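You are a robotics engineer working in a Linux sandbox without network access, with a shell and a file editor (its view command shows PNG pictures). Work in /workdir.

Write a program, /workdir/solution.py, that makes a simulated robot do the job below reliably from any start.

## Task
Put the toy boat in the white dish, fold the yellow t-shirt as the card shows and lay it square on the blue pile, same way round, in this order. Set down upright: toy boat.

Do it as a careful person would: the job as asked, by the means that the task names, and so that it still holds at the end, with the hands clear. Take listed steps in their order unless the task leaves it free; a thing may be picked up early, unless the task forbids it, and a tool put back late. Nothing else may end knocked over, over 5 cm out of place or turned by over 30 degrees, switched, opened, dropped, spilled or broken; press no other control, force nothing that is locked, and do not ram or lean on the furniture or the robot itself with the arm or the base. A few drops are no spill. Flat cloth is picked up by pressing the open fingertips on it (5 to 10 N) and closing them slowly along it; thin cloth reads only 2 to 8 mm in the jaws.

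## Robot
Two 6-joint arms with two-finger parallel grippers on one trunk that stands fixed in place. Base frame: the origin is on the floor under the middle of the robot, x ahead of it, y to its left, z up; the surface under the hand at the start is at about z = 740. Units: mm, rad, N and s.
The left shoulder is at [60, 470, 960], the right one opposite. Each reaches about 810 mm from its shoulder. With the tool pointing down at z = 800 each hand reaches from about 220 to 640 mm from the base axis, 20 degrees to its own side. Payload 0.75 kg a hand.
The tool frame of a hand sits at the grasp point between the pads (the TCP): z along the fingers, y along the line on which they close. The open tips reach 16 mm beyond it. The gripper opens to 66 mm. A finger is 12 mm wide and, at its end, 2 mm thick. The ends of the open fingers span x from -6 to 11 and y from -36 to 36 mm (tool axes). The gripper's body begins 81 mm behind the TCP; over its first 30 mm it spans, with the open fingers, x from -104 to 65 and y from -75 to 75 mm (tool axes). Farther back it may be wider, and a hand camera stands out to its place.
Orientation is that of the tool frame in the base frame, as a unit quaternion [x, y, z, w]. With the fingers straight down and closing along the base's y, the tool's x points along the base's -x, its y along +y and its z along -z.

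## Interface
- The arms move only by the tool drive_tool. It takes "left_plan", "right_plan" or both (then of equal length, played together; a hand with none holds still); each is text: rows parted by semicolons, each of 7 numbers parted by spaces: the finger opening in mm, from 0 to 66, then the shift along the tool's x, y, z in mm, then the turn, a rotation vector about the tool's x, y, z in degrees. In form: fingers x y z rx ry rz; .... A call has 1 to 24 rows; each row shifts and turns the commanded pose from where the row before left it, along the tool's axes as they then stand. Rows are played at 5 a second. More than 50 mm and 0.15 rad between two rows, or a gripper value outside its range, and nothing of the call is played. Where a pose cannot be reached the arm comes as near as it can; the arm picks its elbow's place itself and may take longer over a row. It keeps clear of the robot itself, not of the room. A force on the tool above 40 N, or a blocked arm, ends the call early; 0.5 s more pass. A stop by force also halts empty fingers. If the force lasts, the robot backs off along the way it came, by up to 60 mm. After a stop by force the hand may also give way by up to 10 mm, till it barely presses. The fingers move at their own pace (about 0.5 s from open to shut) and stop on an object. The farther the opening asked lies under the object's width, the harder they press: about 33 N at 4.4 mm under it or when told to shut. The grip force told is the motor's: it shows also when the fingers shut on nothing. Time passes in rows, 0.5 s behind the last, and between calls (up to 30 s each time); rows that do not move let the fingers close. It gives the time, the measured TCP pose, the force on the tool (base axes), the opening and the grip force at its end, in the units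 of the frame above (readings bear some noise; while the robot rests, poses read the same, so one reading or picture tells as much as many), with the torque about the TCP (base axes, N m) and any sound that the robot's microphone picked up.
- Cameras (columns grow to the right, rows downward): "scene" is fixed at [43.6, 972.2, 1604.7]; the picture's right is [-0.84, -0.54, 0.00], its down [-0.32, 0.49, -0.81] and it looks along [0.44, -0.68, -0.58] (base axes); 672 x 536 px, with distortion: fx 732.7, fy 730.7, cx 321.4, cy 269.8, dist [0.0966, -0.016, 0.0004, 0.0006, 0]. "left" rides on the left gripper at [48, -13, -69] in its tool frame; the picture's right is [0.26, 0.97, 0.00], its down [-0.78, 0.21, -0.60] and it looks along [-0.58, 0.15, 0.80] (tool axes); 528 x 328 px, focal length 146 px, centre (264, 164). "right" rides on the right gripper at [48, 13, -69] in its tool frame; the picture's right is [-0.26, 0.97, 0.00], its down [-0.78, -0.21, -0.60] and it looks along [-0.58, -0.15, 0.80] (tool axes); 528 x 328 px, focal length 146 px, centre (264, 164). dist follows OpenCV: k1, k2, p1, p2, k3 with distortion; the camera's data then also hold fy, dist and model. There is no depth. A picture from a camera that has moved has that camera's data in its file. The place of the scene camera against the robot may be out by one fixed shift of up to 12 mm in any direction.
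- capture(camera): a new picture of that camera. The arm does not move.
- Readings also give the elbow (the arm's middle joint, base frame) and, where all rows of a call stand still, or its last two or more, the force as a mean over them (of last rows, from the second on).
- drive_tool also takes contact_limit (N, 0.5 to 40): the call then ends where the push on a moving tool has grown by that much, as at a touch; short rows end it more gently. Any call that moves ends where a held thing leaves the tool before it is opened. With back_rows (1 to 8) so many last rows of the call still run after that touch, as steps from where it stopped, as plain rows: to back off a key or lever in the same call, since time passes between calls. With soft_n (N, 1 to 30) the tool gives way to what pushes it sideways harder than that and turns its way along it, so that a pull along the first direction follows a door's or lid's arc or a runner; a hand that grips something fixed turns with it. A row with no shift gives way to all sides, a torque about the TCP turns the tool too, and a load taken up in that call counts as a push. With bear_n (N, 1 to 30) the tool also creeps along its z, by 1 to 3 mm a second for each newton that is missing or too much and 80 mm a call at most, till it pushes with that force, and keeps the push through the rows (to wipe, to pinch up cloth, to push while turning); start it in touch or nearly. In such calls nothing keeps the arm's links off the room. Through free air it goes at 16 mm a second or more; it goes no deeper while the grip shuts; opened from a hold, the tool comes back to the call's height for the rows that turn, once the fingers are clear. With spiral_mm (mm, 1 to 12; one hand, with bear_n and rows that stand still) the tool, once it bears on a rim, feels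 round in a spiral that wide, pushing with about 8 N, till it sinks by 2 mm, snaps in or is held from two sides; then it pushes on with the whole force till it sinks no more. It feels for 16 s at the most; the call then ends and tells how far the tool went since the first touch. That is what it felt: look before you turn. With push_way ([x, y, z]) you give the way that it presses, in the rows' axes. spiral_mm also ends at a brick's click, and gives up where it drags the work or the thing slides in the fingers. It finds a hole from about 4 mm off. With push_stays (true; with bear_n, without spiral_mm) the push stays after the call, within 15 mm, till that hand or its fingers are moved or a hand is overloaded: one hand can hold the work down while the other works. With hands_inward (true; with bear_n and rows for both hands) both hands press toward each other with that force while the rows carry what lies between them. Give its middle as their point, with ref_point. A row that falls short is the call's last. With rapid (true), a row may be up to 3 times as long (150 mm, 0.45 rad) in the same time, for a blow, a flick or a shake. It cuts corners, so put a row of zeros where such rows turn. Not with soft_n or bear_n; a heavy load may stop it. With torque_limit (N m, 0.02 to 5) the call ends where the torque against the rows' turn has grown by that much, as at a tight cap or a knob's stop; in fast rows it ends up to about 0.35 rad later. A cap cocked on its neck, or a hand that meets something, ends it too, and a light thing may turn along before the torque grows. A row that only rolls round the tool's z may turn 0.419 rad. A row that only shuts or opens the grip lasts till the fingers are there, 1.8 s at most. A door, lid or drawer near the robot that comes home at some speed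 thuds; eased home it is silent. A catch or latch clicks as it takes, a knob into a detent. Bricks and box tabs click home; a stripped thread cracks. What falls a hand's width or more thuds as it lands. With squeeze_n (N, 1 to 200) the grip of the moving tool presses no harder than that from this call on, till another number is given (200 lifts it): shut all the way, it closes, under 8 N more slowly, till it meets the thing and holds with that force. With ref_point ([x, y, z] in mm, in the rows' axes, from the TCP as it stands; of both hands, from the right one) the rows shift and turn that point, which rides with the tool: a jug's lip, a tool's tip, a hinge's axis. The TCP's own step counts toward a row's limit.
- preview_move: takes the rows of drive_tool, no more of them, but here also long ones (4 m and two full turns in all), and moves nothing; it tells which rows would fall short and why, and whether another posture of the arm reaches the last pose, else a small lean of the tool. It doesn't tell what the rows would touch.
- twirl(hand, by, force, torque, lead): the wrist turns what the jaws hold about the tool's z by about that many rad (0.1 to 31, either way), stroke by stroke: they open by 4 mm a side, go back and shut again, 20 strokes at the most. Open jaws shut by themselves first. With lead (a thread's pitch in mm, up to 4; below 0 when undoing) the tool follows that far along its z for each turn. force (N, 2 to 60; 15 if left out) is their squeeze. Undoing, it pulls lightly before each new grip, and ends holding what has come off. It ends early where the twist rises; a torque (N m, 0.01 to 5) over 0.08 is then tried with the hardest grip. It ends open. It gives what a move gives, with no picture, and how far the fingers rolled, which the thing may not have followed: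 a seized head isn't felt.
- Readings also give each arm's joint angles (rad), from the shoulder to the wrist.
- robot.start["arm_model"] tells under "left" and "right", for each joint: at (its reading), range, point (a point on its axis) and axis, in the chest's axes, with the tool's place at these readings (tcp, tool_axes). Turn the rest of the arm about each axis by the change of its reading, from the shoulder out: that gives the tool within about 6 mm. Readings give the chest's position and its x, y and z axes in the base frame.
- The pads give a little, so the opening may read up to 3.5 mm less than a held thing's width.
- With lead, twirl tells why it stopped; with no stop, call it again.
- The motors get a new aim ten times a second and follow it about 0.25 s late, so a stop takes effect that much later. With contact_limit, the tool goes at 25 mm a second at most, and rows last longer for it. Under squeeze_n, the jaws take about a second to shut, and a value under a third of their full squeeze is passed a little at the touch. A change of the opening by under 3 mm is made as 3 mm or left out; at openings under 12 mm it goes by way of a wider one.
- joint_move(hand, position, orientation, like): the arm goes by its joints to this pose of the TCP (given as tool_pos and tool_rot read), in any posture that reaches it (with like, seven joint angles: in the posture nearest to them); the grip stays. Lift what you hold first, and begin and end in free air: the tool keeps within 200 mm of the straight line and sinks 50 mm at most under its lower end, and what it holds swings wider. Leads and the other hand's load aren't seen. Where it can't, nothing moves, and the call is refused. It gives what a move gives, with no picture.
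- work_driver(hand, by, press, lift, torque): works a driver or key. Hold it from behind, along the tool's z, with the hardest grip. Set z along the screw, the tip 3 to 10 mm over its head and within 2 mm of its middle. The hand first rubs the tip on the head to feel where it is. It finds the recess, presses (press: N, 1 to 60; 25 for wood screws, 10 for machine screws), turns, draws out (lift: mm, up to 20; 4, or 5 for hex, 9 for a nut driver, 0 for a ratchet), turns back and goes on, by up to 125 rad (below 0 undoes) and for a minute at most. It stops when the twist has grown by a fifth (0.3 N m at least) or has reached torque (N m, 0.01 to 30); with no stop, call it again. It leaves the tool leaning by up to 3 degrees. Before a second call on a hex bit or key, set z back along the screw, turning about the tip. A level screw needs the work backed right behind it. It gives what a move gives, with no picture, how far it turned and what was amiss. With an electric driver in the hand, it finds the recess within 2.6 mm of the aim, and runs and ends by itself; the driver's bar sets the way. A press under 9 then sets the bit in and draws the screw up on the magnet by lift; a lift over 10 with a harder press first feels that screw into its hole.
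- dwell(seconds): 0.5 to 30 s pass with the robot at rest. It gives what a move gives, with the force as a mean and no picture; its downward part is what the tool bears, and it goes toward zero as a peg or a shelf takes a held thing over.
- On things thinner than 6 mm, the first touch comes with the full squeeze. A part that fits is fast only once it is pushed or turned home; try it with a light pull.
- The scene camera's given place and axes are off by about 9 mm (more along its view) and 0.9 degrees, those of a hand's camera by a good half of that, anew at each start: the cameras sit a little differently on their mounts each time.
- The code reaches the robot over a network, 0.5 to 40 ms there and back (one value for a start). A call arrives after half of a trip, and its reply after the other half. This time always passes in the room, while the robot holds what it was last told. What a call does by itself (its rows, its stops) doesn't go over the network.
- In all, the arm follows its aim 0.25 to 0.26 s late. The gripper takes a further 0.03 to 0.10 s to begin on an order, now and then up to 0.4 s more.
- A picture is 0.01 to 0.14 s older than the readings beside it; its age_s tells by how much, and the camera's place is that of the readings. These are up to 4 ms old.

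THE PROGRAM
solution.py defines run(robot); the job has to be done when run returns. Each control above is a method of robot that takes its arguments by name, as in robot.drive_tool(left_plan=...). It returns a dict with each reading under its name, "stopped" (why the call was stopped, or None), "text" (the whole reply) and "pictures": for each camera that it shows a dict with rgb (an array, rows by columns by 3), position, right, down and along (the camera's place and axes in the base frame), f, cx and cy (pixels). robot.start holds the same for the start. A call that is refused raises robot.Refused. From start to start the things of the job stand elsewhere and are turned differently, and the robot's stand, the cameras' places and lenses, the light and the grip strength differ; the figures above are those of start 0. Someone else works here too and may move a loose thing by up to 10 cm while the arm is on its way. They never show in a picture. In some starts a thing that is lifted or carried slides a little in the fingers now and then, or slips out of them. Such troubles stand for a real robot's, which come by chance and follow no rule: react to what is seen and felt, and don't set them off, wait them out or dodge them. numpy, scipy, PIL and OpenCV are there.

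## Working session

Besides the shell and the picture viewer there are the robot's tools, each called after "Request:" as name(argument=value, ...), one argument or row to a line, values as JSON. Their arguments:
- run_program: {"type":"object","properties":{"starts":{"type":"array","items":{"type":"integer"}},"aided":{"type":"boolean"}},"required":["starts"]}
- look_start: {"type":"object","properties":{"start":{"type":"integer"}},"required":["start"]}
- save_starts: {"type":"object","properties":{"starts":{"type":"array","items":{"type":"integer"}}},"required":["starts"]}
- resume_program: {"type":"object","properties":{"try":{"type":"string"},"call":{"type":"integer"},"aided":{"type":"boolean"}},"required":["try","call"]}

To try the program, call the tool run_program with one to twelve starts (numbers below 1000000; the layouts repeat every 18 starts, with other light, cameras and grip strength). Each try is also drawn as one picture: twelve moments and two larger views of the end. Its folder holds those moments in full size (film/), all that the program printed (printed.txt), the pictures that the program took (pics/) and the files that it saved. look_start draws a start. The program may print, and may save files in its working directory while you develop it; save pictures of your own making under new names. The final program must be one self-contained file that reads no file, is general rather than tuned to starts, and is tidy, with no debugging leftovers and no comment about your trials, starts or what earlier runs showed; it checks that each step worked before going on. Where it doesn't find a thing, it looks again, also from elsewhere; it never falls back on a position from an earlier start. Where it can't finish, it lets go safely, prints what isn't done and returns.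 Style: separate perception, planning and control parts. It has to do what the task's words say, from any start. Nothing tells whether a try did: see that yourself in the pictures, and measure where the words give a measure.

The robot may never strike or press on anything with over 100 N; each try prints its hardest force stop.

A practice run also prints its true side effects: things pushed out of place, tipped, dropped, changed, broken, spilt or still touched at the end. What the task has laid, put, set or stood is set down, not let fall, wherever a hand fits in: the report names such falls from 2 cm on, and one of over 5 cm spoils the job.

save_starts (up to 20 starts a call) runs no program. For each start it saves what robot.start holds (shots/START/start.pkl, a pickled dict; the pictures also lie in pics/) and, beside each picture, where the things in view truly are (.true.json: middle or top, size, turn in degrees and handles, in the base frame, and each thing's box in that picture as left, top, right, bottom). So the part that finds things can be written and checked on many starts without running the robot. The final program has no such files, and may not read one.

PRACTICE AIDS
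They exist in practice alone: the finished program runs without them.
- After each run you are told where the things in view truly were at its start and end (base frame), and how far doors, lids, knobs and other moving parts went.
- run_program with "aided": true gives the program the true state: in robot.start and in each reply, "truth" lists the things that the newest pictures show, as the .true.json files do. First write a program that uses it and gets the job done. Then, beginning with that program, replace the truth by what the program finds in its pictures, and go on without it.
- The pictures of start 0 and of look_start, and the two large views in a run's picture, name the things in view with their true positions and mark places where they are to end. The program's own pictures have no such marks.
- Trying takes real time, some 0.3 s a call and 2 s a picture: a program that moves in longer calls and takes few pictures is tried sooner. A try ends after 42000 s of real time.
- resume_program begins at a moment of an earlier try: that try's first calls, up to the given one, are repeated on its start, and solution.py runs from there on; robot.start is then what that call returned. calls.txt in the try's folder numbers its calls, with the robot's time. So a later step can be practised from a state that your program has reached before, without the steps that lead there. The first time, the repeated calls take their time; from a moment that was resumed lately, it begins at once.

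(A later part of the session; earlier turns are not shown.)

```bash
cd /workdir/dev && cat src/p30_calib.py src/p40_see.py src/p45_find.py
```

```text
# ======================================================================================
# Perception: cameras and their calibration
# ======================================================================================

class Shot:
    """A picture of a hand's camera, with the readings at which it was taken."""

    def __init__(self, hand, picture, tool, opening):
        self.hand, self.opening = hand, opening
        self.rgb = np.asarray(picture["rgb"])
        self.focal = picture["f"]
        self.centre = np.array([picture["cx"], picture["cy"]]) - 0.5
        self.joints = inverse(hand, tool)
        axes = Rotation.from_matrix(np.array([picture[k] for k in ("right", "down", "along")]).T).as_matrix()
        self.mount = Pose(tool.R.T @ (picture["position"] - tool.p), tool.R.T @ axes)
        self.place(np.zeros(12))

    def place(self, errors):
        """Sets the camera's pose from six joint offsets and the mount's shift and turn."""
        tool = forward(self.hand, self.joints + errors[:6])
        self.position = tool.p + tool.R @ (self.mount.p + errors[6:9])
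        self.axes = tool.R @ from_rotvec(errors[9:]) @ self.mount.R
        return self

    def local_rays(self, pixels):
        return unit(at_height((np.asarray(pixels, float) - self.centre) / self.focal, 1.0))

    def rays(self, pixels):
        return self.local_rays(pixels) @ self.axes.T

    def on_plane(self, pixels, z):
        rays = self.rays(pixels)
        return self.position + rays * ((z - self.position[2]) / np.minimum(rays[..., 2:], -1e-3))

    def project(self, points):
        local = (points - self.position) @ self.axes
        depth = local[..., 2:]
        return np.where(depth > 5, local[..., :2] / np.maximum(depth, 5) * self.focal + self.centre, -1e4)


def features(shot):
    """SIFT points of the room, as pixels and descriptors; the black robot is left out."""
    top = shot.rgb.max(axis=2).astype(int)
    black = ((top < 45) & (top - shot.rgb.min(axis=2) < 10)).astype(np.uint8)
    free = 1 - cv2.dilate(cv2.morphologyEx(black, cv2.MORPH_OPEN, np.ones((7, 7))), np.ones((11, 11)))
    grey = cv2.resize(cv2.cvtColor(shot.rgb, cv2.COLOR_RGB2GRAY), None, fx=1.5, fy=1.5,
                      interpolation=cv2.INTER_CUBIC)
    sift = cv2.SIFT_create(1200, contrastThreshold=0.02, enable_precise_upscale=True)
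    points, words = sift.detectAndCompute(grey, cv2.resize(free, grey.shape[::-1]))
    if len(points) < 2:
        return np.zeros((0, 2)), np.zeros((0, 128), np.float32)
    pixels = (np.array([point.pt for point in points]) + 0.5) / 1.5 - 0.5
    return pixels, np.sqrt(words / np.maximum(words.sum(axis=1, keepdims=True), 1))


class Matches:
    """Points of the room that were recognised in two pictures each."""

    def __init__(self, shots):
        self.shots = shots
        found = [features(shot) for shot in shots]
        index, rays = [], []
        for a, b in itertools.combinations(range(len(shots)), 2):
            (pixels_a, words_a), (pixels_b, words_b) = found[a], found[b]
            if min(len(words_a), len(words_b)) < 2 or norm(shots[a].position - shots[b].position) < 30:
                continue
            gap = 2 - 2 * words_a @ words_b.T
            best, least = gap.argmin(axis=1), np.partition(gap, 1, axis=1)
            keep = (least[:, 0] < 0.6 * least[:, 1]) & (gap.argmin(axis=0)[best] == np.arange(len(best)))
            index.append(np.tile([a, b], (keep.sum(), 1)))
            rays.append(np.stack([shots[a].local_rays(pixels_a[keep]),
                                  shots[b].local_rays(pixels_b[best[keep]])], axis=1))
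        self.index, self.local = np.concatenate(index), np.concatenate(rays)

    def _lines(self):
        positions = np.array([shot.position for shot in self.shots])[self.index]
        axes = np.array([shot.axes for shot in self.shots])[self.index]
        return positions, np.einsum("nkij,nkj->nki", axes, self.local)

    def misses(self):
        """The angle by which the two rays of each match pass each other."""
        positions, rays = self._lines()
        normals = np.cross(unit(positions[:, 1] - positions[:, 0])[:, None], rays)
        return (normals[:, 0] * rays[:, 1]).sum(axis=1) / np.sqrt((normals ** 2).sum(axis=(1, 2)) + 1e-4)

    def points(self):
        """Where the rays of the good, well separated matches cross."""
        positions, rays = self._lines()
        normal = np.cross(rays[:, 0], rays[:, 1])
        across = np.cross(positions[:, 1] - positions[:, 0], rays[:, 1])
        along = (across * normal).sum(axis=1) / np.maximum(norm(normal) ** 2, 1e-9)
        keep = (np.abs(self.misses()) < 0.003) & (norm(normal) > 0.15) & (along > 50)
        return (positions[:, 0] + rays[:, 0] * along[:, None])[keep]


ERROR_SPREAD = np.array([0.017, 0.006, 0.006, 0.05, 0.035, 0.025, 4.5, 4.5, 4.5, 0.008, 0.008, 0.008])


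def calibrate(matches):
    """Each arm's joint offsets and camera mount, such that the matched rays meet."""
    def errors_of(x):
        return dict(zip(HANDS, x.reshape(2, -1) * ERROR_SPREAD))

    def misses(x):
        errors = errors_of(x)
        for shot in matches.shots:
            shot.place(errors[shot.hand])
        return matches.misses()

    x = np.zeros(2 * len(ERROR_SPREAD))
    for scale in np.geomspace(0.05, 0.0015, 16).tolist() + [0.0015] * 4:
        miss = misses(x)
        slope = np.array([(misses(x + step) - miss) / 1e-3 for step in np.eye(len(x)) * 1e-3]).T
        weight = 0.15 / scale ** 2 / (1 + (miss / scale) ** 2) ** 2
        x -= np.linalg.solve((slope.T * weight) @ slope + np.eye(len(x)), slope.T @ (weight * miss) + x)
    return errors_of(x), int(np.sum(np.abs(misses(x)) < 0.003))


# ======================================================================================
# Perception: views from above
# ======================================================================================

def clear_of_fingers(shots):
    """The part of a hand camera's picture that its open fingers leave free."""
    stack = np.array([cv2.blur(shot.rgb, (3, 3)) for shot in shots]).astype(int)
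    level = stack.max(axis=3)
    black = (level < 90) & (level - stack.min(axis=3) < 12 + level // 8)
    fingers = (black.mean(axis=0) > 0.7).astype(np.uint8)
    fingers[:70] = 0
    fingers = cv2.dilate(cv2.morphologyEx(fingers, cv2.MORPH_OPEN, np.ones((3, 3))), np.ones((11, 11)))
    return np.cumsum(fingers, axis=0) == 0


class Grid:
    """Square cells over a part of the table; rows run along x, columns along y."""

    def __init__(self, low, high, cell):
        self.low, self.cell = np.array(low, float), cell
        self.shape = tuple(np.ceil((np.array(high) - self.low) / cell).astype(int) + 1)
        self.xy = self.low + np.moveaxis(np.indices(self.shape), 0, -1) * cell

    @classmethod
    def around(cls, centre, radius, cell):
        return cls(np.asarray(centre)[:2] - radius, np.asarray(centre)[:2] + radius, cell)

    def sample(self, values, points, outside=0.0):
        index = (np.asarray(points, float)[..., :2] - self.low) / self.cell
        flat = ndimage.map_coordinates(np.asarray(values, np.float32), index.reshape(-1, 2).T, order=1, cval=outside)
        return flat.reshape(index.shape[:-1])

    def fill(self, polygon):
        mask = np.zeros(self.shape, np.uint8)
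        corners = np.round((np.asarray(polygon)[:, 1::-1] - self.low[::-1]) / self.cell * 16).astype(np.int32)
        return cv2.fillPoly(mask, [corners], 1, shift=4) > 0

    def depth(self, mask):
        """Distance to the mask's outline: positive inside it, negative outside."""
        inner, outer = (cv2.distanceTransform(m.astype(np.uint8), cv2.DIST_L2, 0) for m in (mask, ~mask))
        return np.clip((inner - outer + np.where(mask, -0.5, 0.5)) * self.cell, -2000, 2000)

    def disc(self, radius):
        size = 2 * int(round(radius / self.cell)) + 1
        return cv2.getStructuringElement(cv2.MORPH_ELLIPSE, (size, size))

    def opened(self, mask, radius):
        return cv2.morphologyEx(mask.astype(np.uint8), cv2.MORPH_OPEN, self.disc(radius)) > 0

    def closed(self, mask, radius):
        return cv2.morphologyEx(mask.astype(np.uint8), cv2.MORPH_CLOSE, self.disc(radius)) > 0

    def area(self, mask):
        return mask.sum() * self.cell ** 2


def largest(mask):
    labels, count = ndimage.label(mask)
    return labels == 1 + np.bincount(labels.ravel())[1:].argmax() if count else mask


def flatten(shot, grid, z):
    """A picture laid onto the level plane at z, and how well it shows each cell (0: not at all)."""
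    points = at_height(grid.xy, z)
    pixels = shot.project(points).astype(np.float32)
    picture = cv2.remap(shot.colour, pixels, None, cv2.INTER_CUBIC)
    seen = cv2.remap(shot.free, pixels, None, cv2.INTER_LINEAR)
    sight = shot.position - points
    steepness = np.maximum(sight[..., 2], 0) / norm(sight)
    return picture, (seen * steepness ** 4 * (300 / norm(sight)) ** 2).astype(np.float32)


def mosaic(shots, grid, z, sharpness=4):
    """The pictures merged on a level plane, each cell mostly from the one that shows it best."""
    total, weights = np.zeros(grid.shape + (3,)), np.zeros(grid.shape)
    for shot in shots:
        picture, quality = flatten(shot, grid, z)
        weight = quality.astype(float) ** sharpness
        total += picture * weight[..., None]
        weights += weight
    return (total / np.maximum(weights, 1e-300)[..., None]).astype(np.float32), weights ** (1 / sharpness)


def table_colour(rgb, free):
    """The commonest bright and nearly neutral colour in a picture."""
    pixels = rgb[free].astype(float)[::7] + 1
    top = pixels.max(axis=1)
    pale = pixels[(top > 60) & (top - pixels.min(axis=1) < 0.3 * top)]
    return np.median(pale, axis=0) if len(pale) > 300 else None


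class Eyes:
    """Takes calibrated pictures whose colours are scaled so that the table is near (1, 1, 1)."""

    def __init__(self, arms, shots, errors):
        self.arms, self.errors = arms, errors
        self.free, self.tint = {}, {}
        for hand in HANDS:
            own = [shot for shot in shots if shot.hand == hand]
            clear = clear_of_fingers(own)
            inside = cv2.distanceTransform(np.pad(clear, 1).astype(np.uint8), cv2.DIST_L2, 3)[1:-1, 1:-1]
            self.free[hand] = np.clip((inside - 2) / 14, 0, 1)
            colours = [table_colour(shot.rgb, clear) for shot in own]
            self.tint[hand] = np.median([c for c in colours if c is not None], axis=0)
        for shot in shots:
            self.develop(shot)

    def develop(self, shot):
        shot.colour = (shot.rgb / self.tint[shot.hand]).astype(np.float32)
        level = shot.colour.max(axis=2)
        black = (level < 0.42) & (level - shot.colour.min(axis=2) < 0.06 + 0.15 * level)
        black = cv2.dilate(cv2.morphologyEx(black.astype(np.uint8), cv2.MORPH_OPEN, np.ones((5, 5))), np.ones((5, 5)))
        shot.free = self.free[shot.hand] * np.where(black, 0.05, 1).astype(np.float32)
        return shot.place(self.errors[shot.hand])

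    def shoot(self, hand):
        return self.develop(self.arms.capture(hand))


# ======================================================================================
# Perception: the things on the table
# ======================================================================================

class Placed:
    """Converts between the table's axes and those of a thing with a `centre` and a `yaw`."""

    def local(self, points):
        return turned(np.asarray(points)[..., :2] - self.centre, -self.yaw)

    def world(self, points):
        return self.centre + turned(points, self.yaw)


class Frame(Placed, namedtuple("Frame", "centre yaw")):
    """Level axes."""


class Box(Placed, namedtuple("Box", "centre yaw size")):
    """A level rectangle; its first side runs along `yaw`."""

    @classmethod
    def around(cls, points):
        centre, size, angle = cv2.minAreaRect(np.asarray(points, np.float32))
        box = cls(np.array(centre), np.radians(angle), np.array(size))
        return box if size[0] >= size[1] else cls(box.centre, box.yaw + np.pi / 2, box.size[::-1])

    def reversed(self):
        return self._replace(yaw=wrap(self.yaw + np.pi))

    def corners(self, margin=0.0):
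        return self.world(np.array([[1, 1], [1, -1], [-1, -1], [-1, 1]]) * (self.size / 2 + margin))

    def distance(self, points):
        """Distance to the rectangle's outline, negative inside it."""
        beyond = np.abs(self.local(points)) - self.size / 2
        return norm(np.maximum(beyond, 0)) + np.minimum(beyond.max(axis=-1), 0)


def excess(picture, channel, over):
    """By which share of it one colour channel exceeds another."""
    return (picture[..., channel] - picture[..., over]) / (np.maximum(picture[..., channel], 0) + 0.05)


def is_red(picture):
    return excess(picture, 0, 1) > 0.45


def is_blue(picture):
    return excess(picture, 2, 0) > 0.3


def is_yellow(picture):
    return (excess(picture, 1, 2) > 0.37) & ~is_red(picture)


def blobs(mask):
    labels, count = ndimage.label(mask)
    return [labels == label for label in range(1, count + 1)]


def hull(grid, mask):
    return cv2.convexHull(grid.xy[mask].astype(np.float32))[:, 0].astype(float)


ROOM = Grid((40, -860), (960, 700), 4.0)
BENCH = Grid((120, -620), (840, 580), 2.5)
DISH_SIZE, DISH_CORNER = np.array([121.0, 96.0]), 18.0


def find_table(shots):
    """The outline of the table top."""
    picture, _ = mosaic(shots, ROOM, TABLE_Z)
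    level = picture.max(axis=2)
    pale = (level > 0.55) & (level - picture.min(axis=2) < 0.16 * level)
    top = largest(ROOM.opened(pale | is_blue(picture) | is_yellow(picture), 24))
    return hull(ROOM, top) if top.any() else None


def find_card(points):
    """The ground that the leaning card stands on, from points on its printed face."""
    points = points[(points[:, 2] > TABLE_Z + 40) & (points[:, 2] < TABLE_Z + 280) & (norm(points[:, :2]) < 1200)]
    if len(points) < 60:
        return None
    trios = points[np.random.default_rng(0).integers(len(points), size=(300, 3))]
    normals = np.cross(trios[:, 1] - trios[:, 0], trios[:, 2] - trios[:, 0])
    near = np.abs(((points[:, None] - trios[:, 0]) * unit(normals)).sum(axis=2)) < 8
    face = points[near[:, np.argmax(near.sum(axis=0) * (norm(normals) > 1))]]
    middle = face.mean(axis=0)
    normal = np.linalg.svd(face - middle, full_matrices=False)[2][2]
    normal *= np.sign(-normal[:2] @ middle[:2])
    back = -unit(normal[:2])
    foot = middle[:2] - back * (middle[2] - TABLE_Z) * normal[2] / norm(normal[:2])
    low, high = np.percentile((face[:, :2] - foot) @ left_of(back), [1, 99])
    return Box(foot + back * 85 + left_of(back) * (low + high) / 2, heading(back), np.array([170, high - low + 90]))


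def find_pile(shots, z):
    """The top shirt of the blue pile; the box's yaw points to its collar."""
    rough = largest(ROOM.opened(is_blue(mosaic(shots, ROOM, z)[0]), 32))
    if ROOM.area(rough) < 15000:
        return None
    grid = Grid.around(ROOM.xy[rough].mean(axis=0), 210, 1.5)
    picture, _ = mosaic(shots, grid, z)
    blue = largest(grid.opened(is_blue(picture), 4))
    lit = picture[..., 2] > 0.55 * np.median(picture[blue, 2])
    top = ndimage.binary_fill_holes(largest(grid.opened(blue & lit, 4)))
    pile = Box.around(grid.xy[top])
    along, across = np.moveaxis(pile.local(grid.xy), -1, 0)
    neckline = grid.fill(hull(grid, top)) & ~top & (np.abs(across) < pile.size[1] / 4)
    return pile if np.sign(along[neckline]).sum() > 0 else pile.reversed()


def whiteness(shots, grid):
    """How bright the table is at the height of the dish's rim, and where that is seen."""
    picture, quality = mosaic(shots, grid, TABLE_Z + 18)
    return cv2.GaussianBlur(picture.min(axis=2), None, 0.7), quality > 0


def along_sides(box, margin):
    """Points along each of a box's four sides, so far outside them."""
    corners = box.corners(margin)
    return np.linspace(corners, np.roll(corners, 1, axis=0), 14)[2:-2]


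def find_dish(shots, grid, keep_out):
    """The place where the dish's outline best follows a sharp step from bright inside to darker outside."""
    white, seen = whiteness(shots, grid)
    fine, coarse = (cv2.GaussianBlur(np.log(np.maximum(white, 0.3)), None, blur / grid.cell) for blur in (1.5, 6.0))
    slope = np.array(np.gradient(fine - coarse, grid.cell)) * (grid.depth(seen & (white > 0.35)) > 4)
    slope /= np.hypot(*slope) + 0.012
    allowed = np.all([thing.distance(grid.xy) > 30 for thing in keep_out], axis=0)
    stencil, best, best_match = Grid.around((0, 0), 80, grid.cell), None, 0.44
    for yaw, corner in itertools.product(np.radians(np.arange(0, 180, 4)), (DISH_CORNER, DISH_CORNER + 1.5)):
        outside = Box(np.zeros(2), yaw, DISH_SIZE - 2 * DISH_CORNER).distance(stencil.xy) - corner
        band = np.exp(-(outside / 2) ** 2)
        inward = -np.array(np.gradient(outside, grid.cell)) * band / band.sum()
        match = sum(cv2.filter2D(slope[k], -1, inward[k], borderType=cv2.BORDER_CONSTANT) for k in (0, 1)) * allowed
        if match.max() > best_match:
            best, best_match = Box(grid.xy.reshape(-1, 2)[match.argmax()], yaw, DISH_SIZE), match.max()
    DBG.match = best_match  #DBG
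    return best


def rim_shows(shot, dish):
    """Whether the dish is still in its place, from a close picture that shows only part of it."""
    grid = Grid.around(dish.centre, 110, 1.0)
    white, seen = whiteness([shot], grid)
    across = np.array([along_sides(dish, margin) for margin in range(-14, 15, 2)])
    shown = (grid.sample(seen & (white > 0.35), across) > 0.99).all(axis=0)
    profile = grid.sample(white, across[:, shown])
    steps = (profile[:-3] / profile[3:]).max(axis=0)
    print('rim', shown.sum(), np.round(np.percentile(steps, [10, 30, 50, 70]) * 100) if shown.any() else None)  #DBG
    return shown.sum() < 5 or np.median(steps) > 1.2


def find_boat(shots, grid, deck_z):
    """The boat's hull: a red blob of its size that isn't a print on the shirt. Yaw points to the bow."""
    picture, _ = mosaic(shots, grid, deck_z)
    red, yellow = is_red(picture), is_yellow(picture)
    hulls = []
    for blob in blobs(grid.closed(red, 10)):
        if grid.area(blob) > 200:
            box = Box.around(grid.xy[blob])
            around = np.abs(box.distance(grid.xy) - 12) < 8
            if 25 < box.size[0] < 100 and 14 < box.size[1] < 60 and yellow[around].mean() < 0.5:
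                hulls.append(blob)
    if not hulls:
        return None
    points = grid.xy[grid.fill(hull(grid, max(hulls, key=np.sum)))]
    yaw = heading(np.linalg.eigh(np.cov(points.T))[1][:, 1])
    low, high = (f(turned(points, -yaw), axis=0) for f in (np.min, np.max))
    boat = Box(turned((low + high) / 2, yaw), yaw, high - low)
    return boat if boat.local(points)[:, 0].mean() < 0 else boat.reversed()


def find_yellow(shots, room, z):
    """Where the yellow shirt lies, as a mask on the ROOM grid."""
    yellow = is_yellow(mosaic(shots, ROOM, z)[0]) & (room.card.distance(ROOM.xy) > 0)
    yellow &= ROOM.depth(ROOM.fill(room.table)) > -40
    return ndimage.binary_fill_holes(largest(ROOM.closed(ROOM.opened(yellow, 8), 8)))


Room = namedtuple("Room", "table card pile dish")


def find_room(shots, points):
    """The things that the arms must keep clear of; None if one of them isn't found."""
    table, card, pile = find_table(shots), find_card(points), find_pile(shots, PILE_TOP)
    if table is None or card is None or pile is None:
        return None
    dish = find_dish(shots, BENCH, [card, pile])
    return dish and Room(table, card, pile, dish)
```

```bash
cd /workdir/dev && cat src/p47_shirt.py src/p50_plan.py
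```

```text
# ======================================================================================
# Perception: the yellow shirt
# ======================================================================================
# The shirt's frame has its origin between the collar's tips; u runs to the hem, v to the left.

LENGTH, HALF_WIDTH, ARMPIT = 432.0, 158.0, 185.0
CLOTH = Grid((60, -620), (780, 520), 2.0)


def traced(corners, spacing=10.0):
    """Evenly spaced points along a polyline."""
    corners = np.asarray(corners, float)
    way = np.concatenate([[0], np.cumsum(norm(np.diff(corners, axis=0)))])
    at = np.linspace(0, way[-1], int(way[-1] / spacing) + 2)
    return np.column_stack([np.interp(at, way, corners[:, k]) for k in (0, 1)])


def mirrored(points):
    return np.asarray(points, float) * [1, -1]


HALF_COLLAR = traced([(13, 0), (10, 25), (1, 49), (15, 65)], 5)
COLLAR = np.vstack([HALF_COLLAR, mirrored(HALF_COLLAR)])
SHOULDER_SEAM = traced([(20, 75), (30, 100), (42, 130)])
SIDE_SEAM = traced([(ARMPIT + 20, HALF_WIDTH), (LENGTH - 30, HALF_WIDTH)])
HEM = traced([(LENGTH, -130), (LENGTH, 130)])
FLAT_OUTLINE = np.vstack([COLLAR, SHOULDER_SEAM, mirrored(SHOULDER_SEAM), SIDE_SEAM, mirrored(SIDE_SEAM), HEM])


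HEM_END = np.vstack([HEM, SIDE_SEAM[-12:], mirrored(SIDE_SEAM[-12:])])
HEM_PANEL = Grid((LENGTH - 130, -130), (LENGTH - 34, 130), 4.0).xy.reshape(-1, 2)

Grasp = namedtuple("Grasp", "point inward facing", defaults=(None,))


def hem_frame(left, right):
    """The frame of a shirt with the hem's corners at these points."""
    yaw = heading(left - right) - np.pi / 2
    return Frame((left + right) / 2 - LENGTH * direction(yaw), yaw)


def outline_of(mask):
    """Points round a mask on the CLOTH grid, 4 mm apart and anticlockwise, and the inward normal at each."""
    cells = max(cv2.findContours(mask.astype(np.uint8), cv2.RETR_EXTERNAL, cv2.CHAIN_APPROX_NONE)[0], key=len)
    ring = CLOTH.xy[cells[:, 0, 1], cells[:, 0, 0]]
    ring = ndimage.gaussian_filter1d(traced(np.vstack([ring, ring[:1]]), 4.0)[:-1], 2.0, axis=0, mode="wrap")
    return ring, turned(unit(np.roll(ring, -2, axis=0) - np.roll(ring, 2, axis=0)), np.pi / 2)


def folded_box(mask, yaw):
    """The rectangle that the edges of a folded shirt follow, with its long sides about along `yaw`."""
    ring, inward = outline_of(CLOTH.fill(hull(CLOTH, CLOTH.opened(mask, 6))))
    for _ in range(3):
        askew = wrap(2 * (heading(inward.T) - yaw) + np.pi) / 2
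        yaw += np.average(askew, weights=np.exp(-(askew / 0.3) ** 2))
    low, high = np.percentile(turned(ring, -yaw), [7, 93], axis=0)
    return Box(turned((low + high) / 2, yaw), yaw, high - low)


def blue_mask(shots, z):
    picture, quality = mosaic(shots, CLOTH, z)
    return CLOTH.opened(is_blue(picture) & (quality > 0), 2)


def yellow_mask(shots, z):
    picture, quality = mosaic(shots, CLOTH, z)
    return CLOTH.opened(is_yellow(picture) & (quality > 0), 2)


def find_neckline(shots, pile, z):
    """The middle of the dark, arched seam round the collar's front, on a shirt that lies on the pile; or None."""
    grid = Grid.around(pile.world((60, 0)), 140, 1.5)
    picture, quality = mosaic(shots, grid, z)
    shade, cloth = shade_of(picture), grid.depth(is_yellow(picture) & (quality > 0)) > 4
    if not cloth.any():
        return None
    groove = cv2.GaussianBlur(shade, None, 2.6) - cv2.GaussianBlur(shade, None, 1.0)
    groove = np.tanh(groove / (3 * np.median(np.abs(groove[cloth])) + 1e-6)) * cloth
    stencil, angles = Grid.around((0, 0), 90, grid.cell), np.linspace(-1.35, 1.35, 60)
    best, best_match = None, 0.5
    for turn, depth, half_width in itertools.product(np.arange(-0.24, 0.25, 0.06), range(34, 59, 6), range(52, 65, 4)):
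        arch = turned(np.column_stack([depth * (1 - np.cos(angles)), half_width * np.sin(angles)]), pile.yaw + turn)
        line = np.exp(-(cKDTree(traced(arch, 1.0)).query(stencil.xy, distance_upper_bound=5)[0] / 1.5) ** 2)
        match = cv2.filter2D(groove, -1, line / line.sum(), borderType=cv2.BORDER_CONSTANT)
        if match.max() > best_match:
            best, best_match = grid.xy.reshape(-1, 2)[match.argmax()] + arch.mean(axis=0), match.max()
    return best


def shade_of(picture):
    return np.log(np.maximum(picture[..., :2].mean(axis=2), 0.02))


def slopes(function):
    """The Jacobian of a function that is only smooth over whole millimetres."""
    return lambda x: np.array([function(x + h) - function(x - h) for h in np.eye(len(x))]).T / 2


class Cloth:
    """The yellow shirt as seen from above. Its outline is what the pictures agree on at height z."""

    def __init__(self, shots, room, z):
        self.shots, self.z = shots, z  #DBG
        own = (room.card.distance(CLOTH.xy) > 0) & (room.dish.distance(CLOTH.xy) > -5)
        off_pile = room.pile.distance(CLOTH.xy) > 12
        votes, prints, weights = np.zeros((3,) + CLOTH.shape)
        for shot in shots:
            picture, quality = flatten(shot, CLOTH, z)
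            yellow = CLOTH.opened(is_yellow(picture) & own & (quality > 0), 2)
            coloured = is_red(picture) & own | is_blue(picture) & off_pile
            printed = coloured & (CLOTH.depth(yellow) > -30) & (room.dish.distance(CLOTH.xy) > 0)
            shirt = CLOTH.closed(yellow | printed, 4)
            shirt |= (CLOTH.depth(CLOTH.depth(shirt) > -70) > 70) & (CLOTH.depth(CLOTH.opened(printed, 4)) > -80)
            votes += quality * ndimage.binary_fill_holes(shirt)
            prints += quality * printed
            weights += quality
        self.mask = ndimage.binary_fill_holes(largest(CLOTH.opened(votes > 0.72 * weights, 4)))
        self.printed = CLOTH.area(self.mask & (prints > 0.4 * weights))
        self.depth_map = CLOTH.depth(self.mask)
        self.points = CLOTH.xy[self.mask]
        picture = mosaic(shots, CLOTH, z)[0]
        self.shade = shade_of(picture)
        self.emblem = CLOTH.xy[largest(is_red(picture) & own & (self.depth_map > -25) & (self.shade > -2.5))]
        if CLOTH.area(self.mask) < 8000:
            raise Mishap("the shirt is not where it was expected")

    def depth(self, points):
        return CLOTH.sample(self.depth_map, points, -500.0)

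    def fit(self, outline, guess):
        """The frame near `guess` that lays the outline's points best onto the cloth's edge."""
        def misses(x):
            return self.depth(Frame(x[:2], x[2] / 200).world(outline))

        x = np.append(guess.centre, guess.yaw * 200)
        for scale in (25.0, 8.0, 3.0):
            x = least_squares(misses, x, loss="cauchy", f_scale=scale, jac=slopes(misses)).x
        return Frame(x[:2], x[2] / 200)

    def agreement(self, outline, frame, within=9.0):
        """The share of an outline that lies on the cloth's edge."""
        return np.mean(np.abs(self.depth(frame.world(outline))) < within)

    def creasing(self, points):
        """How strongly folds show in the shading at these points; about 0.04 for smooth cloth."""
        relief = cv2.GaussianBlur(self.shade, None, 1.0) - cv2.GaussianBlur(self.shade, None, 4.0)
        return np.percentile(np.abs(CLOTH.sample(relief, points)), 97)

    def stitched_edge(self):
        """The longest stretch of the outline that has a hem's stitching beside it, as points."""
        ring, inward = outline_of(self.mask)
        shade = CLOTH.sample(self.shade, ring[:, None] + inward[:, None] * np.arange(1.0, 27.0)[:, None])
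        line = np.minimum(shade[:, :-10], shade[:, 10:]) - shade[:, 5:-5]
        line = ndimage.median_filter(ndimage.uniform_filter1d(line, 5, axis=0, mode="wrap").max(axis=1), 9, mode="wrap")
        bend = np.abs(wrap(np.roll(heading(inward.T), 4) - np.roll(heading(inward.T), -4)))
        stitched = (line > 0.022) & (bend < 0.6)
        start = np.argmin(stitched)
        return np.roll(ring, -start, axis=0)[largest(np.roll(stitched, -start))]

    def tips(self, least=0.1):
        """The corners and lobes that stick out, as (tip, inward direction, sharpness)."""
        cover = cv2.filter2D(self.mask.astype(np.float32), -1, CLOTH.disc(44) / CLOTH.disc(44).sum())
        rim = CLOTH.xy[self.mask & (self.depth_map < 3)]
        sharpness = 0.5 - CLOTH.sample(cover, rim)
        found = []
        for k in np.argsort(-sharpness):
            if sharpness[k] > least and all(norm(rim[k] - tip) > 55 for tip, _, _ in found):
                near = self.points[norm(self.points - rim[k]) < 44]
                found.append((rim[k], heading(near.mean(axis=0) - rim[k]), sharpness[k]))
        return found

    def fitted_hem(self):
        """The shirt's frame by the outline of a smooth hem and the side seams next to it, or None."""
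        best, best_score = None, 0.85
        for (a, _, _), (b, _, _) in itertools.permutations(self.tips(), 2):
            if 1.6 * HALF_WIDTH < norm(a - b) < 2.2 * HALF_WIDTH:
                frame = hem_frame(a, b)
                score = np.mean(self.depth(frame.world(HEM_PANEL)) > 0) ** 2
                if score > 0.6:
                    frame = self.fit(HEM_END, frame)
                    score *= self.agreement(HEM_END, frame, 14.0) * min(0.06 / self.creasing(frame.world(HEM_PANEL)), 1)
                    if score > best_score:
                        best, best_score = frame, score
        return best

    def stitched_hem(self):
        """The shirt's frame by stitching that runs from one corner to another, farther than on a cuff; or None."""
        stitches, tips = self.stitched_edge(), np.array([tip for tip, _, _ in self.tips()])
        if len(stitches) < 45 or len(tips) < 2:
            return None
        gaps = norm(tips[:, None] - stitches[[-1, 0]])
        left, right = tips[gaps.argmin(axis=0)]
        return hem_frame(left, right) if gaps.min(axis=0).max() < 90 and 215 < norm(left - right) < 345 else None

    def edge(self, frame, u, side):
        """How far the cloth reaches to one side of a frame's axis at u (side +1: left, -1: right)."""
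        local = frame.local(self.points)
        return (side * local[np.abs(local[:, 0] - u) < 6, 1]).max(initial=0.0)

    def farthest(self, way, among=None, band=18.0):
        """A point just inside the cloth where it reaches out farthest in a direction."""
        points = self.points if among is None else self.points[among]
        reach = points @ unit(way)
        tip = points[np.argmax(reach)]
        return points[(reach > reach.max() - band) & (norm(points - tip) < 2.5 * band)].mean(axis=0)


# ======================================================================================
# Planning: poses of the hands
# ======================================================================================

CAMERA_MOUNT = np.array([48.0, 0.0, -69.0])
DISH_FLOOR, DISH_RIM, BOAT_TOP, HEAP_HEIGHT = 5.0, 22.0, 41.0, 85.0


def least_lean(hand, pose_at, most=1.65):
    """The first of the poses pose_at(lean) that the arm reaches, or None."""
    for lean in np.arange(0.0, most, 0.02):
        pose = pose_at(lean)
        if within_span(hand, pose):
            return pose if reachable(hand, pose) else None
    return None


def headroom(pose, room):
    """How far the gripper's body stays above the table, the pile, the dish with the boat, and the leaning card."""
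    points = body_points(pose)
    card_face = TABLE_Z + 3 * (room.card.local(points)[:, 0] + room.card.size[0] / 2)
    in_dish = room.dish.distance(points)
    floor = np.select([room.card.distance(points) < 0, room.pile.distance(points) < 8, in_dish < -15, in_dish < 8],
                      [card_face, PILE_TOP, TABLE_Z + BOAT_TOP, TABLE_Z + DISH_RIM], TABLE_Z)
    return (points[:, 2] - floor).min()


def finger_room(pose, room):
    """How far open fingertips on the table stay from the dish and the pile."""
    tips = tip_of(pose) + np.outer([-25, 0, 25], pose.R[:, 1])
    return min(thing.distance(tips).min() for thing in (room.dish, room.pile)) - 9 if tips[1, 2] < PILE_TOP - 10 else np.inf


def pinch_choices(room, hand, grasp, z):
    """(cost, pose) with both fingertips level; cheap ones are upright and close along the wanted direction."""
    tip, toward, closing = at_height(grasp.point, z), azimuth(hand, grasp.point), grasp.inward
    yaws, leans = np.meshgrid(closing + np.radians(np.arange(0, 360, 15)), np.arange(-0.6, 0.95, 0.06))
    askew = np.abs(wrap(yaws - toward))
    cost = 0.6 * wrap(2 * (yaws + np.pi / 2 - closing)) ** 2 / 4 + leans ** 2 + 0.01 * askew
    if grasp.facing is not None:
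        cost[np.abs(wrap(yaws - grasp.facing)) > 1.2] = np.inf
    setback = np.moveaxis(direction(yaws) * np.sin(leans), 0, -1) * (WRIST_TO_TCP + TCP_TO_TIP)
    cost[(norm(tip[:2] - SHOULDER[hand][:2] - setback) > WRIST_SPAN) | (askew > 2.1)] = np.inf
    choices = []
    for k in np.flatnonzero(np.isfinite(cost)):
        pose = tip_pose(tip, tool_axes(yaws.flat[k], leans.flat[k]))
        clear = min(headroom(pose, room), finger_room(pose, room)) if reachable(hand, pose) else 0.0
        if clear > 2:
            choices.append((cost.flat[k] + 0.05 * max(16 - clear, 0), pose))
    return sorted(choices, key=lambda choice: choice[0])


def pinch_poses(room, grasps, z, holding={}):
    """Poses for one or two hands that pinch, clear of each other and of a hand that is holding; or None."""
    choices = {hand: pinch_choices(room, hand, grasp, z) for hand, grasp in grasps.items()}
    if len(grasps) + len(holding) > 1:
        choices = {hand: own[:40] + own[40::4] for hand, own in choices.items()}
    choices.update({hand: [(0.0, pose)] for hand, pose in holding.items()})
    for choice in sorted(itertools.product(*choices.values()), key=lambda pair: sum(c[0] for c in pair)):
        poses = [pose for _, pose in choice]
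        if len(poses) == 1 or hand_gap(*poses) > 16:
            return dict(zip(grasps, poses))
    return None


def eased(room, hand, grasp, way):
    """The grasp, moved a little in a direction if that gives the hand a much better pose."""
    best, best_cost = grasp, np.inf
    for by in range(0, 49, 12):
        trial = grasp._replace(point=grasp.point + direction(way) * by)
        if 0.015 * by < best_cost:
            cost = 0.015 * by + min((cost for cost, _ in pinch_choices(room, hand, trial, TABLE_Z)[2:]), default=np.inf)
            best, best_cost = (trial, cost) if cost < best_cost else (best, best_cost)
    return best


def off_the_things(room, grasp):
    """The grasp moved into the cloth as far as it takes for the fingers to miss the pile and the dish."""
    for inset in np.arange(0.0, 61.0, 5.0):
        point = inside(grasp, inset).point
        if room.pile.distance(point) > 36 and room.dish.distance(point) > 24 and point[0] > 212:
            return inside(grasp, inset)
    return None


def inside(grasp, inset, turn=0.0):
    return grasp._replace(point=grasp.point + direction(grasp.inward) * inset, inward=grasp.inward + turn)


def view_pose(hand, target, distance, yaw=None):
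    """Has the hand's camera look at a point, from as steeply above as it can."""
    toward = azimuth(hand, target)

    def pose_at(lean):
        axes = tool_axes(toward if yaw is None else yaw, lean, toward)
        sight = axes @ unit([-0.07, 0.0, 1.0])
        return Pose(np.asarray(target, float) - sight * distance - axes @ CAMERA_MOUNT, axes)

    pose = least_lean(hand, pose_at, 1.2) or made_reachable(hand, pose_at(0.3))
    if pose is None:
        raise OutOfReach("a place can't be looked at")
    return pose


# ======================================================================================
# Planning: the boat
# ======================================================================================

DECK_Z = TABLE_Z + 15
NUDGE = 36.0
FOLDING_GROUND = [(200, -100), (450, 90), (570, 10), (650, -120), (680, -280), (400, -480), (200, -400)]

Berth = namedtuple("Berth", "centre z yaw cost")
Carry = namedtuple("Carry", "hand take stand")


def boat_grip(hand, tip, yaw, pitch):
    """A pose that closes across a hull lying along `yaw`, rolled only as far as the reach demands."""
    side = yaw + np.copysign(np.pi / 2, wrap(azimuth(hand, tip) - yaw))
    roll_axis = np.array([np.sin(side), -np.cos(side), 0.0])
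    return least_lean(hand, lambda roll: tip_pose(tip + UP * 20 * np.sin(roll),
                                                  from_rotvec(roll_axis * roll) @ tool_axes(yaw, pitch)), 0.6)


def plan_boat_carry(hand, boat, berths):
    """Poses to take the boat and to stand it in one of the berths, with the jaws as level as can be."""
    hold = np.array([-0.1 * boat.size[0], 0.0])
    best, best_cost = None, np.inf
    for flip, pitch in itertools.product((0, np.pi), np.arange(0.0, 0.8, 0.1)):
        take = boat_grip(hand, at_height(boat.world(hold), TABLE_Z + 5), boat.yaw + flip, pitch)
        if take is None or abs(wrap(boat.yaw + flip - azimuth(hand, boat.centre))) > 2.0:
            continue
        for berth, nod in itertools.product(berths, (0.0, -0.15, 0.15, -0.3, 0.3)):
            cost = take.R[2, 1] ** 2 + 0.1 * pitch ** 2 + nod ** 2 + berth.cost
            if cost < best_cost:
                tip = at_height(berth.centre + turned(hold, berth.yaw - flip), berth.z + 5 + 20 * abs(nod))
                stand = boat_grip(hand, tip, berth.yaw, pitch + nod)
                if stand is not None and cost + stand.R[2, 1] ** 2 < best_cost:
                    best, best_cost = Carry(hand, take, stand), cost + stand.R[2, 1] ** 2
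    return best


def plan_boat(room, shirt, boat):
    """Straight into the dish if one hand can do that well, else first to where the other takes over."""
    nearest = nearest_hand(room.dish.centre)
    direct = plan_boat_carry(nearest, boat, dish_berths(nearest, room.dish))
    if direct is not None and abs(direct.take.R[2, 1]) < 0.33:
        return direct
    return plan_boat_carry(other(nearest), boat, handover_berths(other(nearest), room, shirt, boat)) or direct


def dish_berths(hand, dish):
    return [Berth(dish.centre, TABLE_Z + DISH_FLOOR, azimuth(hand, dish.centre) + off, 0.02 * abs(off))
            for off in (0, -0.3, 0.3, -0.6, 0.6)]


def handover_berths(hand, room, shirt, boat):
    """Free spots on the table where the other hand can take the boat over and go on to the dish."""
    taker, spots = other(hand), ROOM.xy[::5, ::5].reshape(-1, 2)
    heap = ROOM.depth(shirt)
    free = np.minimum.reduce([room.dish.distance(spots), room.pile.distance(spots), -ROOM.sample(heap, spots),
                              room.card.distance(spots) - 40, ROOM.sample(ROOM.depth(ROOM.fill(room.table)), spots)])
    reach = np.maximum(*(norm(spots - SHOULDER[h][:2]) for h in HANDS))
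    over_heap = (ROOM.sample(heap, np.linspace(spots, room.dish.centre, 8)) > 0).mean(axis=0)
    way = norm(spots - boat.centre) + norm(spots - room.dish.centre)
    cost = (np.maximum(reach - 600, 0) + 6 * np.maximum(45 - free, 0) + 0.5 * way + 400 * over_heap) / 1000
    berths = []
    for index in np.argsort(cost)[:12]:
        spot = spots[index]
        lean = max(norm(spot - SHOULDER[taker][:2]) - 560, 0) / 220
        for yaw in np.radians(np.arange(-45, 46, 15)):
            roll = lean * np.sin(yaw - azimuth(taker, spot))
            berths.append(Berth(spot, TABLE_Z, yaw, cost[index] + roll ** 2))
    return berths


def plan_dish_nudge(room, shirt, boat):
    """How shut fingers slide a dish that is in the way of the folding a little aside: (hand, first, last); or None.

    They draw it by its far wall from inside, or else push the middle of a side.
    """
    ground, table, heap = (ROOM.depth(mask) for mask in (ROOM.fill(FOLDING_GROUND), ROOM.fill(room.table), shirt))

    def clearance(dish):
        return -ROOM.sample(ground, along_sides(dish, 0)).max()

    def free(points):
        return min(*(thing.distance(points).min() for thing in (room.pile, room.card, boat)),
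                   ROOM.sample(table, points).min() - 10, 10 - ROOM.sample(heap, points).max())

    dish, hand = room.dish, nearest_hand(room.dish.centre)
    best, best_score = None, clearance(dish) + 10 if clearance(dish) < 50 else np.inf
    for spoke, wall in itertools.product(np.mgrid[-1:2, -1:2].reshape(2, -1).T * (DISH_SIZE / 2 - DISH_CORNER), (1, -1)):
        way = turned(unit(spoke), dish.yaw)
        place, touch = dish._replace(centre=dish.centre + way * NUDGE), wall * (norm(spoke) + DISH_CORNER - 2) - 7
        tips = at_height(dish.centre + np.outer([touch - 20, touch + NUDGE], way), TABLE_Z + 12)
        poses = [least_lean(hand, lambda lean: tip_pose(tip, tool_axes(azimuth(hand, tip), lean)), 0.75) for tip in tips]
        if (None in poses or wall < 0 and spoke.all() or free(tips) < 20 or norm(place.centre - SHOULDER[hand][:2]) > 730
                or free(along_sides(place, 0)) < min(free(along_sides(dish, 0)), 12)):
            continue
        if clearance(place) + wall > best_score:
            best, best_score = (hand, *poses), clearance(place) + wall
    return best


def obstacle_heights(room, shirt):
    """How high a carried boat has to be over each cell of the ROOM grid."""
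    heights = np.zeros(ROOM.shape)
    for near, height in ((room.dish.distance(ROOM.xy) < 55, DISH_RIM),
                         (room.pile.distance(ROOM.xy) < 55, PILE_TOP - TABLE_Z + 8),
                         (ROOM.depth(shirt) > -35, HEAP_HEIGHT)):
        heights[near] = np.maximum(heights[near], height)
    return heights


def low_route(start, end, heights):
    """Points from start to end, as (x, y, lift), that go round high things rather than over them."""
    best, best_cost = None, np.inf
    share = np.linspace(0, 1, int(norm(end - start) / 30) + 3)
    for bulge in np.arange(-120, 121, 15):
        points = start + np.outer(share, end - start) + np.outer(np.sin(np.pi * share), left_of(unit(end - start))) * bulge
        lift = ndimage.maximum_filter1d(ROOM.sample(heights, points), 3) + 16
        cost = lift.sum() + abs(bulge)
        if cost < best_cost:
            best, best_cost = np.column_stack([points, lift]), cost
    return best
```

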